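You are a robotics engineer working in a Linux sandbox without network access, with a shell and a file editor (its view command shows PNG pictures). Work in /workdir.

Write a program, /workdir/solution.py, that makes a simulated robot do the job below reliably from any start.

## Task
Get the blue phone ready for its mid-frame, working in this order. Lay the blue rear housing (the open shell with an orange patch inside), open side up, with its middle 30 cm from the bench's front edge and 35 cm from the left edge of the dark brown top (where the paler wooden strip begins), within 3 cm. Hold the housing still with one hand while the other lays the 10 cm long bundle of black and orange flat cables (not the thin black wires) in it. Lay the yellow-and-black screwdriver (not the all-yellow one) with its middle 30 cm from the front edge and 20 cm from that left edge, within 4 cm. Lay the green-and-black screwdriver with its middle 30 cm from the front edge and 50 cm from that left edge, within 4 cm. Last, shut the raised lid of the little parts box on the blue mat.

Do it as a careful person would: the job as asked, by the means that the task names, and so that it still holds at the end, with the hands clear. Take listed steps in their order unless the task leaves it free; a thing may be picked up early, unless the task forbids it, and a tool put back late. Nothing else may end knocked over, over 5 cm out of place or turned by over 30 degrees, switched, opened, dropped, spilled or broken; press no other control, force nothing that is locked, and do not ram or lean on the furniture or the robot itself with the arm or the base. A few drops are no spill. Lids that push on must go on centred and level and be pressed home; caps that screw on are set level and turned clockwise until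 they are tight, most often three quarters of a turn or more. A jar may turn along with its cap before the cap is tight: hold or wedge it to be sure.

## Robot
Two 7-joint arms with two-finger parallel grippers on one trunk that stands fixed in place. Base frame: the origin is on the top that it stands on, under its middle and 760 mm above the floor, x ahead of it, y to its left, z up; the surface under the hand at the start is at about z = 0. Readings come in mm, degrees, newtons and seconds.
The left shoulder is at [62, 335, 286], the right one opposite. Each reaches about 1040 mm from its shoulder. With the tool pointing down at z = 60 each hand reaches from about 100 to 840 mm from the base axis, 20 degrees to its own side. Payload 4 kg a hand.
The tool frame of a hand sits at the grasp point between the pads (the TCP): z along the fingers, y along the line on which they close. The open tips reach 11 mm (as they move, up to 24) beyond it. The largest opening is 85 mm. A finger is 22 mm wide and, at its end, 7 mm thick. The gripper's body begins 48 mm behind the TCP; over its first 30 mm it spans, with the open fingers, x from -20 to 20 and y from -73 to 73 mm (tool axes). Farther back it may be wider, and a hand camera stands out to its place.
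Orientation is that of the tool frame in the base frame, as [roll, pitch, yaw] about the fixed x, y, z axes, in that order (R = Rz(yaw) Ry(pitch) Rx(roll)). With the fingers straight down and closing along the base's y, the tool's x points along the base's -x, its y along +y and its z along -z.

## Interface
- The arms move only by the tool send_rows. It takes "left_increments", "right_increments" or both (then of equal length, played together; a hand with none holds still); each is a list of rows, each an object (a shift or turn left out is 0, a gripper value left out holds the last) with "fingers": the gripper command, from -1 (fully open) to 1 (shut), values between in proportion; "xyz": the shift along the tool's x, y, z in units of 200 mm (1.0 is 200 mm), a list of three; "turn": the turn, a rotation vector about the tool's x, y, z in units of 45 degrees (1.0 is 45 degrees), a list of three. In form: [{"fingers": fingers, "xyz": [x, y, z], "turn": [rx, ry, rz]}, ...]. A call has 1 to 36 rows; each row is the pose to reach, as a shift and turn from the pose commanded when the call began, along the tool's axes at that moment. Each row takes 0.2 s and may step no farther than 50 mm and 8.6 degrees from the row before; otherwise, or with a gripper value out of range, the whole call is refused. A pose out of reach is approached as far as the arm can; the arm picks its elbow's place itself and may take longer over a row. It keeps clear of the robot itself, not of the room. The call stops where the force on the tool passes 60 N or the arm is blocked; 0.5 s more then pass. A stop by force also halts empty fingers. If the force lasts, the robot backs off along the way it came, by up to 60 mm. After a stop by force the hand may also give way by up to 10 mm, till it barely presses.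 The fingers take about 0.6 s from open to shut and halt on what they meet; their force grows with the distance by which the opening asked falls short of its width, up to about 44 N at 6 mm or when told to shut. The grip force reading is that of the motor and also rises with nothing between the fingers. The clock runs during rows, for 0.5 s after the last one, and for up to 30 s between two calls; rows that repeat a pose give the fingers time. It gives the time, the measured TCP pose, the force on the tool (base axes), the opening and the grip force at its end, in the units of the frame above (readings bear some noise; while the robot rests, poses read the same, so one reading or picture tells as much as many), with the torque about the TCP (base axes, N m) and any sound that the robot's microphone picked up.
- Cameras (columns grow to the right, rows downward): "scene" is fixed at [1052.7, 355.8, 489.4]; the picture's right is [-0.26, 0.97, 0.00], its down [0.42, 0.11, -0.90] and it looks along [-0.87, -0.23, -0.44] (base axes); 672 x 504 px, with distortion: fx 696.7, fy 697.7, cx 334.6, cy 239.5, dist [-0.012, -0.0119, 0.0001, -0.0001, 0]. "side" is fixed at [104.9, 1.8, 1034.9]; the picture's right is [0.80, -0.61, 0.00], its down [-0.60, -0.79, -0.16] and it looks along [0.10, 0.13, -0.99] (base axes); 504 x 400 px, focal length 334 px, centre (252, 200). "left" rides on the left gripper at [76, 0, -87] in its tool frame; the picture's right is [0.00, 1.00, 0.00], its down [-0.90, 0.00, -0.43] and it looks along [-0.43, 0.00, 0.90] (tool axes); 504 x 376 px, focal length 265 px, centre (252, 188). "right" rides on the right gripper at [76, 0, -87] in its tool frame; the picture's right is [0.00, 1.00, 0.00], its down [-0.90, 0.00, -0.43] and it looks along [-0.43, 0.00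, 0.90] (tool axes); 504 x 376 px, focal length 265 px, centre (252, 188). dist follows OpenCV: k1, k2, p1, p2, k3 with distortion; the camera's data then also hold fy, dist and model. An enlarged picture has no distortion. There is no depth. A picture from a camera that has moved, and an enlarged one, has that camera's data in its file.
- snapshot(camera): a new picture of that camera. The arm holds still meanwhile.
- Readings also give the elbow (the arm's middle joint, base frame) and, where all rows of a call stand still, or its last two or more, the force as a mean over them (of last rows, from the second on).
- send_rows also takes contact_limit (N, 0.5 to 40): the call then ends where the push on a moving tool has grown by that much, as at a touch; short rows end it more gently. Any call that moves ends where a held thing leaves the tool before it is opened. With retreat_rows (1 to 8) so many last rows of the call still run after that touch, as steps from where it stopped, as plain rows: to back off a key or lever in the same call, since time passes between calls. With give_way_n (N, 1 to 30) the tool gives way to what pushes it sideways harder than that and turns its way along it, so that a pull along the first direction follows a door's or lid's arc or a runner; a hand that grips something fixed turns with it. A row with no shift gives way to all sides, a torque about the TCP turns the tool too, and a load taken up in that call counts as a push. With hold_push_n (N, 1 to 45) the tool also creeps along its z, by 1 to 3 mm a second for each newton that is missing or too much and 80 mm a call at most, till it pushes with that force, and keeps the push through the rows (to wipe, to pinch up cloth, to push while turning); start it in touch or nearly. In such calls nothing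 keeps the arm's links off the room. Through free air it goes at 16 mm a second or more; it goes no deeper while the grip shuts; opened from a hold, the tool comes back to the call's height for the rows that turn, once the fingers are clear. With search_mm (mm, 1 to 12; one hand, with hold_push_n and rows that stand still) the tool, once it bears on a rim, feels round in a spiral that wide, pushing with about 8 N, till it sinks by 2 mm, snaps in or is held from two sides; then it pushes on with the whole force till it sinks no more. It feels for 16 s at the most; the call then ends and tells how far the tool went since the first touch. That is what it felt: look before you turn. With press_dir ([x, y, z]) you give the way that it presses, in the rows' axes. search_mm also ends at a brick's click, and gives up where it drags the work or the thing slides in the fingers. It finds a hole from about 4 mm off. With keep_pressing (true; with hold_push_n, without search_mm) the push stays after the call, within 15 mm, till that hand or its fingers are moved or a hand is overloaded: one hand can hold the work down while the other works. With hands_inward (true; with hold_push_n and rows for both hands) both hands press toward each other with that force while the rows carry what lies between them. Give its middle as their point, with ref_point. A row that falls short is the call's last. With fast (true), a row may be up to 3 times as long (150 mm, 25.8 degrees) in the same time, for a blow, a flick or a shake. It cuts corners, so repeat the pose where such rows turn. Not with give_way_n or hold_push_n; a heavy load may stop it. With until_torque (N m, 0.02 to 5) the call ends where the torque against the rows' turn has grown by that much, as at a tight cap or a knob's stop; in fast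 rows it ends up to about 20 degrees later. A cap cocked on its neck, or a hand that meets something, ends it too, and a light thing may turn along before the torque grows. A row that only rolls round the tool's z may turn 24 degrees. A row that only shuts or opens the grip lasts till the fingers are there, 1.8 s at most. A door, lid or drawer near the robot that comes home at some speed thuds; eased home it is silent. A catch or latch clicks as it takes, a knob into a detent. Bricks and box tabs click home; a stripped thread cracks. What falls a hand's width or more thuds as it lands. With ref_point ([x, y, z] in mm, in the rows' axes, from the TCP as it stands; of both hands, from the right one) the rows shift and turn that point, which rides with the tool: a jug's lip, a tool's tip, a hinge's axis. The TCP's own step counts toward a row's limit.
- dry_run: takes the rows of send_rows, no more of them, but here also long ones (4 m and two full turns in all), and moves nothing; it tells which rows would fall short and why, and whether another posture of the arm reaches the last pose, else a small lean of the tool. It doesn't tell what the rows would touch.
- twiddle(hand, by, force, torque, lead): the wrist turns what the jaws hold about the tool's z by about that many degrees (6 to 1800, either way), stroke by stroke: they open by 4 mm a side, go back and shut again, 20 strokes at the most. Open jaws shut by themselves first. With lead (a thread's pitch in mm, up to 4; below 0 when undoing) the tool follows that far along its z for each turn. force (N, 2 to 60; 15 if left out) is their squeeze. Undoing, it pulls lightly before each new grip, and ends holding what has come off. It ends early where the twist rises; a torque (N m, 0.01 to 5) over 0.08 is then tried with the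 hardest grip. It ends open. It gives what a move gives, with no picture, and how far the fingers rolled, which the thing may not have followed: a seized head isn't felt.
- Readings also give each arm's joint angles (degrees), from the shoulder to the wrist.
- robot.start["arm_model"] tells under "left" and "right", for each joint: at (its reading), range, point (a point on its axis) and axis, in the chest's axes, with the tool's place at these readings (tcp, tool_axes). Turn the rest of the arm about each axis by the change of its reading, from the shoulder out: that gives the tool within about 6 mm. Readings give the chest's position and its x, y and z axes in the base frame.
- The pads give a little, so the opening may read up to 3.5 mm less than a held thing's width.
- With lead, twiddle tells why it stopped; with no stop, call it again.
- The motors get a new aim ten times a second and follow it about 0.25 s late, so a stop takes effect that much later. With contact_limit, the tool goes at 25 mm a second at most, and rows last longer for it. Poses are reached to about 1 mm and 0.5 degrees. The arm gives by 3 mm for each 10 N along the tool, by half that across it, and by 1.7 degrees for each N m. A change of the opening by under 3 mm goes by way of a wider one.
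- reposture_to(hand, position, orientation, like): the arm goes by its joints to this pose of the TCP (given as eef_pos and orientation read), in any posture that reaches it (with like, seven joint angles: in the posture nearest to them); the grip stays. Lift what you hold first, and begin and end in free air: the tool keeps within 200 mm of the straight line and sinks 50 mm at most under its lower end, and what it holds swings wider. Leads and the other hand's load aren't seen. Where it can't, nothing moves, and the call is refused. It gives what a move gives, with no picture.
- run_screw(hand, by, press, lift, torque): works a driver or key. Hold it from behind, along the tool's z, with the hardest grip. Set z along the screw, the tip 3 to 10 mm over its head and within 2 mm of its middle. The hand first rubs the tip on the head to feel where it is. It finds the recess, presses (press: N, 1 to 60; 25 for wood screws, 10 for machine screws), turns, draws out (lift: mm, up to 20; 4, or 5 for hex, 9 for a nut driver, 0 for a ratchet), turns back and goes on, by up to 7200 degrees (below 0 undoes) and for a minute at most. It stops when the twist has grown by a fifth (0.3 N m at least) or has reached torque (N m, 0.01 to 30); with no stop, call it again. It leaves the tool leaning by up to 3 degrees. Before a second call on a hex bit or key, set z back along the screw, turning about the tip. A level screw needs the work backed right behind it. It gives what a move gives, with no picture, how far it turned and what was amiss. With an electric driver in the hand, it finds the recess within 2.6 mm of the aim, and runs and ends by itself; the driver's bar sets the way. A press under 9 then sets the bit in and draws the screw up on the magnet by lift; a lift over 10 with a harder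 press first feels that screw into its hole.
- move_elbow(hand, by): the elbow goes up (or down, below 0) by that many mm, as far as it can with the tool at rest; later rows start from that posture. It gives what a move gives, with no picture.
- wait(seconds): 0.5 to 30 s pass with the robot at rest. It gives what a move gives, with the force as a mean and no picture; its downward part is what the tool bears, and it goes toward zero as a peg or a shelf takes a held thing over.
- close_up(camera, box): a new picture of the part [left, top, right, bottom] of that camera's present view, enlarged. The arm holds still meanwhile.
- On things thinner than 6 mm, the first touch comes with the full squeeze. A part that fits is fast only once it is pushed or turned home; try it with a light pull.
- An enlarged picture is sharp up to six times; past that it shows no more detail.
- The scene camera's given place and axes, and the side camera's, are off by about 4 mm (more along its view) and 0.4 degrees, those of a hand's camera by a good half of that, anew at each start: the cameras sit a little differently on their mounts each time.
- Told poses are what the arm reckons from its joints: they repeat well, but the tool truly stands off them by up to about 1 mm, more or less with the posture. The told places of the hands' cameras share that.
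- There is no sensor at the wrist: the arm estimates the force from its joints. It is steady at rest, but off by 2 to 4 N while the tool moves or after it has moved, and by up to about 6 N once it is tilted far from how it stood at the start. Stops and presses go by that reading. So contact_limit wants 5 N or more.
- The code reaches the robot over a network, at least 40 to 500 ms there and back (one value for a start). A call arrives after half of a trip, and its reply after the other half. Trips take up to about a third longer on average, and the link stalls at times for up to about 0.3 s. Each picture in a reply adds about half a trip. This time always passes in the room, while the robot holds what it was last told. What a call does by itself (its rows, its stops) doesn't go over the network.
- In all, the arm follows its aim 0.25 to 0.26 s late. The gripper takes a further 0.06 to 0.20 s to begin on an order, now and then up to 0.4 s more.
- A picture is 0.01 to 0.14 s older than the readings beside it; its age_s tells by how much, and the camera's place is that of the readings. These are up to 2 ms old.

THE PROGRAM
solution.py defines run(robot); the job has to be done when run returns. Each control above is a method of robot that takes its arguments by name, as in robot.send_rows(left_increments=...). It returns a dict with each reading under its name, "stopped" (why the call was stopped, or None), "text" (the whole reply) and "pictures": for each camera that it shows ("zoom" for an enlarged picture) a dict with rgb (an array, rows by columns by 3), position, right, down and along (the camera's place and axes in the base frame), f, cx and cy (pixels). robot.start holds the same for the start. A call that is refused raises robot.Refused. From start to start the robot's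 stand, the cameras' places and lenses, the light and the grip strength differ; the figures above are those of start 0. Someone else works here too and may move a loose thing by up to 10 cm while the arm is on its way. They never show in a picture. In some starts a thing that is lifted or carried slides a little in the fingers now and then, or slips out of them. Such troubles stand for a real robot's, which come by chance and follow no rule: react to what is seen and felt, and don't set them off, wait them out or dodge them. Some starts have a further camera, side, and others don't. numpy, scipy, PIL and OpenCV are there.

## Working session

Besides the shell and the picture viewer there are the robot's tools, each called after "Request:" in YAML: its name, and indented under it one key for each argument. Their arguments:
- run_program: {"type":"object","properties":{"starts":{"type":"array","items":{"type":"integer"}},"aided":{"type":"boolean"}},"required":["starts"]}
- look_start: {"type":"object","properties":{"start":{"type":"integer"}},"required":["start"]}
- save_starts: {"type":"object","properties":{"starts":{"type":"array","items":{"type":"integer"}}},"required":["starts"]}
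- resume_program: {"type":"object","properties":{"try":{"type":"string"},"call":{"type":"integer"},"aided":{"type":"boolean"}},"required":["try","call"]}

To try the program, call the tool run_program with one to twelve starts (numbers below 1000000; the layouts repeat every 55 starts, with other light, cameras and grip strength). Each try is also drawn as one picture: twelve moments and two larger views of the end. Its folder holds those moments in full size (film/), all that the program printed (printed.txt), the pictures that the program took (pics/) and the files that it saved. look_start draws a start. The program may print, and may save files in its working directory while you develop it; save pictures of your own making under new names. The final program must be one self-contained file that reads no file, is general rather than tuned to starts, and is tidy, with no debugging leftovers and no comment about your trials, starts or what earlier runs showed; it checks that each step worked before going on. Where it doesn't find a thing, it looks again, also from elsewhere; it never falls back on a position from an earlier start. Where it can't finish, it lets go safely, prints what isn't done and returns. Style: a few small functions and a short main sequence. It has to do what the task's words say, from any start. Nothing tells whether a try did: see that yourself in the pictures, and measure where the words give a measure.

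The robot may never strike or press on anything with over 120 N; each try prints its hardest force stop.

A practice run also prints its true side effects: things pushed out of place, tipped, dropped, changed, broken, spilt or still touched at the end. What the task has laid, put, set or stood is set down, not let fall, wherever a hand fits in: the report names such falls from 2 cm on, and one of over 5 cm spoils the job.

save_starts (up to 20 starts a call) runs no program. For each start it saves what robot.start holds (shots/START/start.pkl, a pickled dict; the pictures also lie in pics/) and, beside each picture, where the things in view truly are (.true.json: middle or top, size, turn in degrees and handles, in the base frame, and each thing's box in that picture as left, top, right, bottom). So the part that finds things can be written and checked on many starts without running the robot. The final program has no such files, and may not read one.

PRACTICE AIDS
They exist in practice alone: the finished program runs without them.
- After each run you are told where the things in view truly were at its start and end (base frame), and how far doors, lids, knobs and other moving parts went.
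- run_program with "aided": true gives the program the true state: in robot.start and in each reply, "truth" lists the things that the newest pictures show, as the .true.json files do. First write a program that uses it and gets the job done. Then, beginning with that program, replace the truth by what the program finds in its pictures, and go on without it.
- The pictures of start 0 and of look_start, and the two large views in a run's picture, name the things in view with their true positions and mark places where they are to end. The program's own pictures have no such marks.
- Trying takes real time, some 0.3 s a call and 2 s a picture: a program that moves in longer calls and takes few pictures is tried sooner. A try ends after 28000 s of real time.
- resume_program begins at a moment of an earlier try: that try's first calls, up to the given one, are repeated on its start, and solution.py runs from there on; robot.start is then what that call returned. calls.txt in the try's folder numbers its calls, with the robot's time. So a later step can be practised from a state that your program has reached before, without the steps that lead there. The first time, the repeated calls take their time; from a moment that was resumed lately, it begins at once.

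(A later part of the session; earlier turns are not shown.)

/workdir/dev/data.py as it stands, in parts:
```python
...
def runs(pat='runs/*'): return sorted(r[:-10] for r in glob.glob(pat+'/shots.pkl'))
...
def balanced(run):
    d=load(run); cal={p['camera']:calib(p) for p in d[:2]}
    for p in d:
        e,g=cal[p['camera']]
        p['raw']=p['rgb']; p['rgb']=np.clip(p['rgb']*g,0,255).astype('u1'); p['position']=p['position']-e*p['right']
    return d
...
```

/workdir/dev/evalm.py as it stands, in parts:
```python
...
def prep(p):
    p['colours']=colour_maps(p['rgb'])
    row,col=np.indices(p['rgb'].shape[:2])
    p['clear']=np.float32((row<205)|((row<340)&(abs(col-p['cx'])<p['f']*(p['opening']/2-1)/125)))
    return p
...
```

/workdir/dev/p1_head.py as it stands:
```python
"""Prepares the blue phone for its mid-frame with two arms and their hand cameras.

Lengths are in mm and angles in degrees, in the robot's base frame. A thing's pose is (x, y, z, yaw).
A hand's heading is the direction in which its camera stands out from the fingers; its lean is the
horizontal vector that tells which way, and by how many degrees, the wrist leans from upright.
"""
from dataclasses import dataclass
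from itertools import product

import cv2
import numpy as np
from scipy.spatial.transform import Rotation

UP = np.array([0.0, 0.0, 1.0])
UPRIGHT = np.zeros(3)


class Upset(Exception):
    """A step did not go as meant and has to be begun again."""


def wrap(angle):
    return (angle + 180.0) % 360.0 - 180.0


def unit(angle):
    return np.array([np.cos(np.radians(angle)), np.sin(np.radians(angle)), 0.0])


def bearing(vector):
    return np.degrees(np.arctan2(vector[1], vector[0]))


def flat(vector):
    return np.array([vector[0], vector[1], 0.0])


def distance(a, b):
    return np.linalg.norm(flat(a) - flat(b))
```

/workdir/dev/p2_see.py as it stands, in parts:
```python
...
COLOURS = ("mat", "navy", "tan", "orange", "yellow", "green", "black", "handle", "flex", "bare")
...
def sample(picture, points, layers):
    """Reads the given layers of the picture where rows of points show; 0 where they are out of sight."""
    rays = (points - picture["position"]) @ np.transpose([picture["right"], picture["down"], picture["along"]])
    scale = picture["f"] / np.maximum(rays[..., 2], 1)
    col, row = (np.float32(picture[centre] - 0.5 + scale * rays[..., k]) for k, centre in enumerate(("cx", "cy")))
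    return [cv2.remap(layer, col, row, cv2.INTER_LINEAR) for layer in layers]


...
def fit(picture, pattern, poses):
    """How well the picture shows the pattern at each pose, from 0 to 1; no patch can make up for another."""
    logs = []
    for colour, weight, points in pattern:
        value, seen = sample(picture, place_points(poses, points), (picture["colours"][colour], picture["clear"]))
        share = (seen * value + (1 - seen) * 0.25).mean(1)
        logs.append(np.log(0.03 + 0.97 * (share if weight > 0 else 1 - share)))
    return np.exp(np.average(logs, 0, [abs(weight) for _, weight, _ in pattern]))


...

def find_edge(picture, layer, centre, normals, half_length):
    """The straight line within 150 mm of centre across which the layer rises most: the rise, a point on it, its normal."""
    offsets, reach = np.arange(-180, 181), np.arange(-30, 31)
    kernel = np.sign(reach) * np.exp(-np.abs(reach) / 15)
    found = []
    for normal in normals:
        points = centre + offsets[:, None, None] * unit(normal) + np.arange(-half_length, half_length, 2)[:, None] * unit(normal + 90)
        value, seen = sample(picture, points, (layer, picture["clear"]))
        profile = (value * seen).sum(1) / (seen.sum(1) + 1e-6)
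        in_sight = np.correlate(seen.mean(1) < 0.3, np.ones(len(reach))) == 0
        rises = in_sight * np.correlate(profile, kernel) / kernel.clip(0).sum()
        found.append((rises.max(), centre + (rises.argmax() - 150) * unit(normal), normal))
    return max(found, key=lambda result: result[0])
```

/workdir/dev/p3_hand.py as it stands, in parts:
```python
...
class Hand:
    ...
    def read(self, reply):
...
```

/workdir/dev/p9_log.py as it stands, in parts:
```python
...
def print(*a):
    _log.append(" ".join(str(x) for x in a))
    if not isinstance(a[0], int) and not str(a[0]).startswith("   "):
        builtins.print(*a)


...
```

View /workdir/v/a.png

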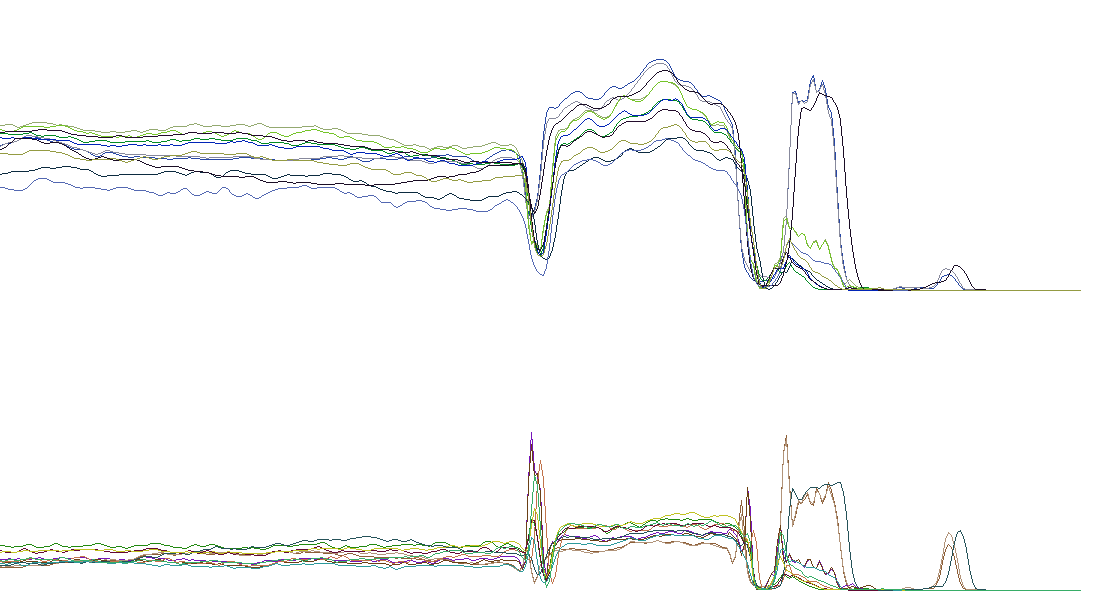

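Request:
run_program:
  starts: [0]
  aided: true

```text
start 0: the program ran to its end; ended at 26 s after 23 calls; force stops 0; side effects: none; picture: runs/010_start0/film.png
truly, at the start (base frame, mm): blue rear housing middle [326.0, 290.0, 10.0], turned 48.0 degrees; repair bench top [194.0, -182.0, 0.0], turned -90.0 degrees; flex cable bundle middle [518.0, 222.0, 12.0], turned 93.0 degrees; yellow precision screwdriver middle [371.0, 165.0, 10.0], turned -156.0 degrees; green precision screwdriver middle [375.0, 121.0, 10.0], turned -6.0 degrees; left mat lid middle [569.0, 85.0, 29.0], turned to 142.0 degrees (shut 0.0, open 142.0); alcohol spray bottle trigger middle [510.0, -214.0, 180.0], turned to -0.0 degrees (shut 0.0, open 20.0); earpiece speaker middle [516.0, 468.0, 33.0], turned -19.0 degrees; small shield can middle [499.0, 473.0, 28.0], turned -78.0 degrees; earpiece speaker middle [515.0, 470.0, 29.0], turned -29.0 degrees; rusty vibration motor middle [496.0, 484.0, 30.0], turned -163.0 degrees; syringe cap middle [478.0, 400.0, 12.0], turned -90.0 degrees; small shield can middle [489.0, 496.0, 28.0], turned -48.0 degrees; burnt flux tin middle [509.0, 379.0, 12.0], turned -90.0 degrees; small shield can middle [501.0, 499.0, 28.0], turned -24.0 degrees; solder wire spool middle [525.0, 430.0, 14.0], turned -138.0 degrees
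truly, at the end (base frame, mm): blue rear housing middle [326.0, 290.0, 10.0], turned 48.0 degrees; repair bench top [194.0, -182.0, 0.0], turned -90.0 degrees; flex cable bundle middle [518.0, 222.0, 12.0], turned 93.0 degrees; yellow precision screwdriver middle [371.0, 165.0, 10.0], turned -156.0 degrees; green precision screwdriver middle [375.0, 121.0, 10.0], turned -6.0 degrees; left mat lid middle [569.0, 85.0, 29.0], turned to 142.0 degrees (shut 0.0, open 142.0); yellow tester screwdriver middle [308.0, 171.0, 9.0], turned 40.0 degrees; black SIM tray middle [361.0, 180.0, 3.0], turned 118.0 degrees; thin grey flex strip middle [370.0, 100.0, 3.0], turned -16.0 degrees; microphone piece middle [392.0, 130.0, 3.0], turned 68.0 degrees; black and silver mid-frame middle [399.0, 269.0, 5.0], turned -26.0 degrees; volume key middle [417.0, 208.0, 3.0], turned 86.0 degrees; silver SIM tray middle [412.0, 138.0, 3.0], turned -134.0 degrees; blue repair mat middle [399.0, 174.0, 5.0], turned -90.0 degrees; black sensor piece middle [410.0, 98.0, 3.0], turned 36.0 degrees; small steel clip middle [419.0, 108.0, 4.0], turned 133.0 degrees
truly, parts that move: left mat lid turns from 0 (shut) to 142 (open) degrees: 142 at the start, 142 to 142 on the way, 142 at the end; alcohol spray bottle trigger turns from 0 (shut) to 20 (open) degrees: -0 at the start, -0 to -0 on the way, -0 at the end; right mat lid turns from 0 (shut) to 142 (open) degrees: -0 at the start, -0 to -0 on the way, -0 at the end; middle mat lid turns from 0 (shut) to 142 (open) degrees: -0 at the start, -0 to -0 on the way, -0 at the end
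(154, 258) 0 0 every row is in reach
(154, 258) -10 0 every row is in reach
(154, 258) -25 0 every row is in reach
(126, 262) -10 0 right hand would fall short: row 1, 2, 3 (row 1: the arm would meet the other arm; short by 10.0 mm and 1.0 degrees; no clear posture reaches the last pose from here; it does with the tool turned by [15.0, -3.0, 0.0] degrees about the base axes)
(126, 262) 0 0 right hand would fall short: row 1, 2, 3 (row 1: the arm would meet the other arm; short by 8.0 mm and 0.0 degrees; no clear posture reaches the last pose from here; it does with the tool turned by [15.0, 0.0, 0.0] degrees about the base axes)
(126, 262) -25 0 right hand would fall short: row 1, 2, 3 (row 1: the arm would meet the robot's body; short by 16.0 mm and 3.0 degrees; no clear posture reaches the last pose from here; it does with the tool turned by [6.0, 14.0, 0.0] degrees about the base axes)
(110, 270) -25 0 right hand would fall short: row 1, 2, 3 (row 1: the arm would meet the other arm; short by 33.0 mm and 6.0 degrees; no clear posture reaches the last pose from here; it does with the tool turned by [27.0, -13.0, 0.0] degrees about the base axes)
(150, 300) 0 0 right hand would fall short: row 1, 2, 3 (row 1: the arm would meet the robot's body; short by 20.0 mm and 0.0 degrees; no clear posture reaches the last pose from here; it does with the tool turned by [0.0, 15.0, 0.0] degrees about the base axes)
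(150, 335) 0 0 right hand would fall short: row 1, 2, 3 (row 1: the arm would meet the robot's body; short by 39.0 mm and 0.0 degrees; no clear posture reaches the last pose from here; it does with the tool turned by [21.0, 21.0, 0.0] degrees about the base axes)
(170, 335) 90 0 right hand would fall short: row 1, 2, 3 (row 1: the arm would meet the robot's body; short by 32.0 mm and 19.0 degrees; no clear posture reaches the last pose from here; it does with the tool turned by [21.0, 21.0, 0.0] degrees about the base axes)
(140, 335) 0 20 every row is in reach
(120, 335) 0 24 right hand would fall short: row 1, 2, 3 (row 1: the arm would meet the robot's body; short by 33.0 mm and 4.0 degrees; no clear posture reaches the last pose from here)
(90, 0) 0 0 every row is in reach
(110, 0) 0 0 every row is in reach
(110, -30) 0 0 every row is in reach
```

```bash
cd /workdir && cp dev/p3_hand.py dev/old_p3.py && cp dev/p4_job.py dev/old_p4.py && python3 - <<'E'
s=open('dev/p2_see.py').read()
a=s.index('def find_edge')
s=s[:a]+'''def find_edge(picture, layer, centre, normals, half_length):
    """The straight line within 130 mm of centre across which the layer rises most: the rise, a point on it, its normal."""
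    offsets, reach = np.arange(-180, 181), np.arange(-50, 51)
    kernel = np.sign(reach) * (52 - np.abs(reach))
    found = []
    for normal in normals:
        points = centre + offsets[:, None, None] * unit(normal) + np.arange(-half_length, half_length, 2)[:, None] * unit(normal + 90)
        value, seen = sample(picture, points, (layer, picture["clear"]))
        profile = (value * seen).sum(1) / (seen.sum(1) + 1e-6)
        in_sight = np.correlate(seen.mean(1) < 0.3, np.ones(len(reach))) == 0
        rises = in_sight * np.correlate(profile, kernel) / kernel.clip(0).sum()
        found.append((rises.max(), centre + (rises.argmax() - 130) * unit(normal), normal))
    return max(found, key=lambda result: result[0])
'''
s=s.replace("logs.append(np.log(0.03 + 0.97 * (share if weight > 0 else 1 - share)))","logs.append(np.log(0.03 + 0.97 * share if weight > 0 else 1 - 0.8 * share))")
open('dev/p2_see.py','w').write(s)
E
python3 - <<'E'
import sys; sys.path.insert(0,'dev')
from evalm import *
for r in runs('runs/00[678]*'):
    d=balanced(r); L,R=prep(d[2]),prep(d[3]); top=L['truth0']['repair bench']['top']
    red,green,blue=np.log(cv2.split(R['rgb']+np.float32(8)))
    s,p,n=find_edge(R,red-green,np.array([-120,-150,0.]),np.arange(-8,8.1,.5),80)
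    wood=L['colours'][COLOURS.index('bare')]
    c=p+350*unit(n)+(440-p[1])*unit(n+90)
    s2,p2,_=find_edge(L,wood*L['rgb'][...,1]/np.float32(255),c,[n+90],55)
    print(r,round(float(s),3),round(p[0]-top[0]+354,1),n,round(float(s2),3),round(p2[1]-top[1]-642,1))
    for side in ('left','right'): print('   ',side,'elbow z min',min(q['state'][side+'_elbow'][2] for q in d if q['state']),end='')
    print()
E
(python3 dev/evalm.py hc 'runs/00[78]*' > /tmp/o1 & python3 dev/evalm.py ygl 'runs/00[78]*' > /tmp/o2; wait); cat /tmp/o1 /tmp/o2 | grep -v depth
```

```text
runs/006_start0 0.075 -1.0 -0.5 0.148 1.9
    left elbow z min 697.9    right elbow z min 519.9
runs/006_start1 0.095 2.0 0.5 0.139 6.0
    left elbow z min 699.0    right elbow z min 511.0
runs/006_start2 0.088 7.0 0.5 0.126 7.0
    left elbow z min 698.8    right elbow z min 539.8
runs/007_start0 0.075 -1.0 -0.5 0.149 1.9
    left elbow z min 566.9    right elbow z min 456.0
runs/007_start1 0.096 2.0 0.5 0.145 7.0
    left elbow z min 505.0    right elbow z min 406.3
runs/008_start11 0.087 1.0 0.0 0.112 9.0
    left elbow z min 522.0    right elbow z min 468.0
runs/008_start2 0.089 7.0 0.5 0.13 7.0
    left elbow z min 526.9    right elbow z min 467.0
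runs/008_start3 0.095 -1.0 -0.5 0.155 2.9
    left elbow z min 527.8    right elbow z min 482.0
runs/008_start4 0.081 2.0 -0.5 0.14 5.9
    left elbow z min 553.9    right elbow z min 424.0
runs/008_start5 0.093 0.0 0.0 0.11 7.0
    left elbow z min 484.0    right elbow z min 409.9
runs/008_start8 0.086 -2.0 0.5 0.106 6.0
    left elbow z min 536.0    right elbow z min 428.0
h time/pic 0.39
  true scores 77 [0.73 0.77 0.83 0.87 0.95]  missed 0
  false top [(0.59, '007_start1', 13), (0.59, '007_start1', 80), (0.58, '008_start4', 98), (0.57, '008_start2', 157), (0.57, '007_start1', 100), (0.55, '008_start11', 82)]
c time/pic 0.08
  true scores 32 [0.81 0.82 0.85 0.89 0.91]  missed 0
  false top [(0.66, '008_start5', 99), (0.65, '008_start8', 97), (0.58, '008_start3', 117), (0.52, '008_start3', 97), (0.51, '008_start2', 12), (0.51, '008_start4', 38)]
y time/pic 0.13
  true scores 41 [0.89 0.89 0.9  0.9  0.93]  missed 0
  false top [(0.79, '007_start1', 13), (0.75, '008_start3', 13), (0.74, '008_start2', 177), (0.74, '008_start4', 14), (0.72, '008_start8', 12), (0.72, '008_start2', 12)]
g time/pic 0.08
  true scores 52 [0.87 0.88 0.9  0.91 0.98]  missed 0
  false top [(0.7, '008_start3', 59), (0.69, '008_start4', 62), (0.68, '008_start2', 43), (0.68, '008_start8', 43), (0.68, '007_start0', 43), (0.67, '008_start5', 45)]
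l time/pic 0.27
  true scores 23 [0.95 0.95 0.97 0.97 0.99]  missed 0
  false top [(0.83, '008_start2', 160), (0.83, '007_start1', 85), (0.83, '008_start4', 103), (0.83, '007_start0', 84), (0.83, '008_start8', 84), (0.83, '008_start5', 86)]
```

```bash
cd /workdir && python3 -c "
import cv2,numpy as np
o=[]
for k in 'cyl':
    i=cv2.imread(f'v/{k}.png'); o.append(i[-376:])
cv2.imwrite('v/a.png',np.vstack(o))"
```

```text
(no output)
```

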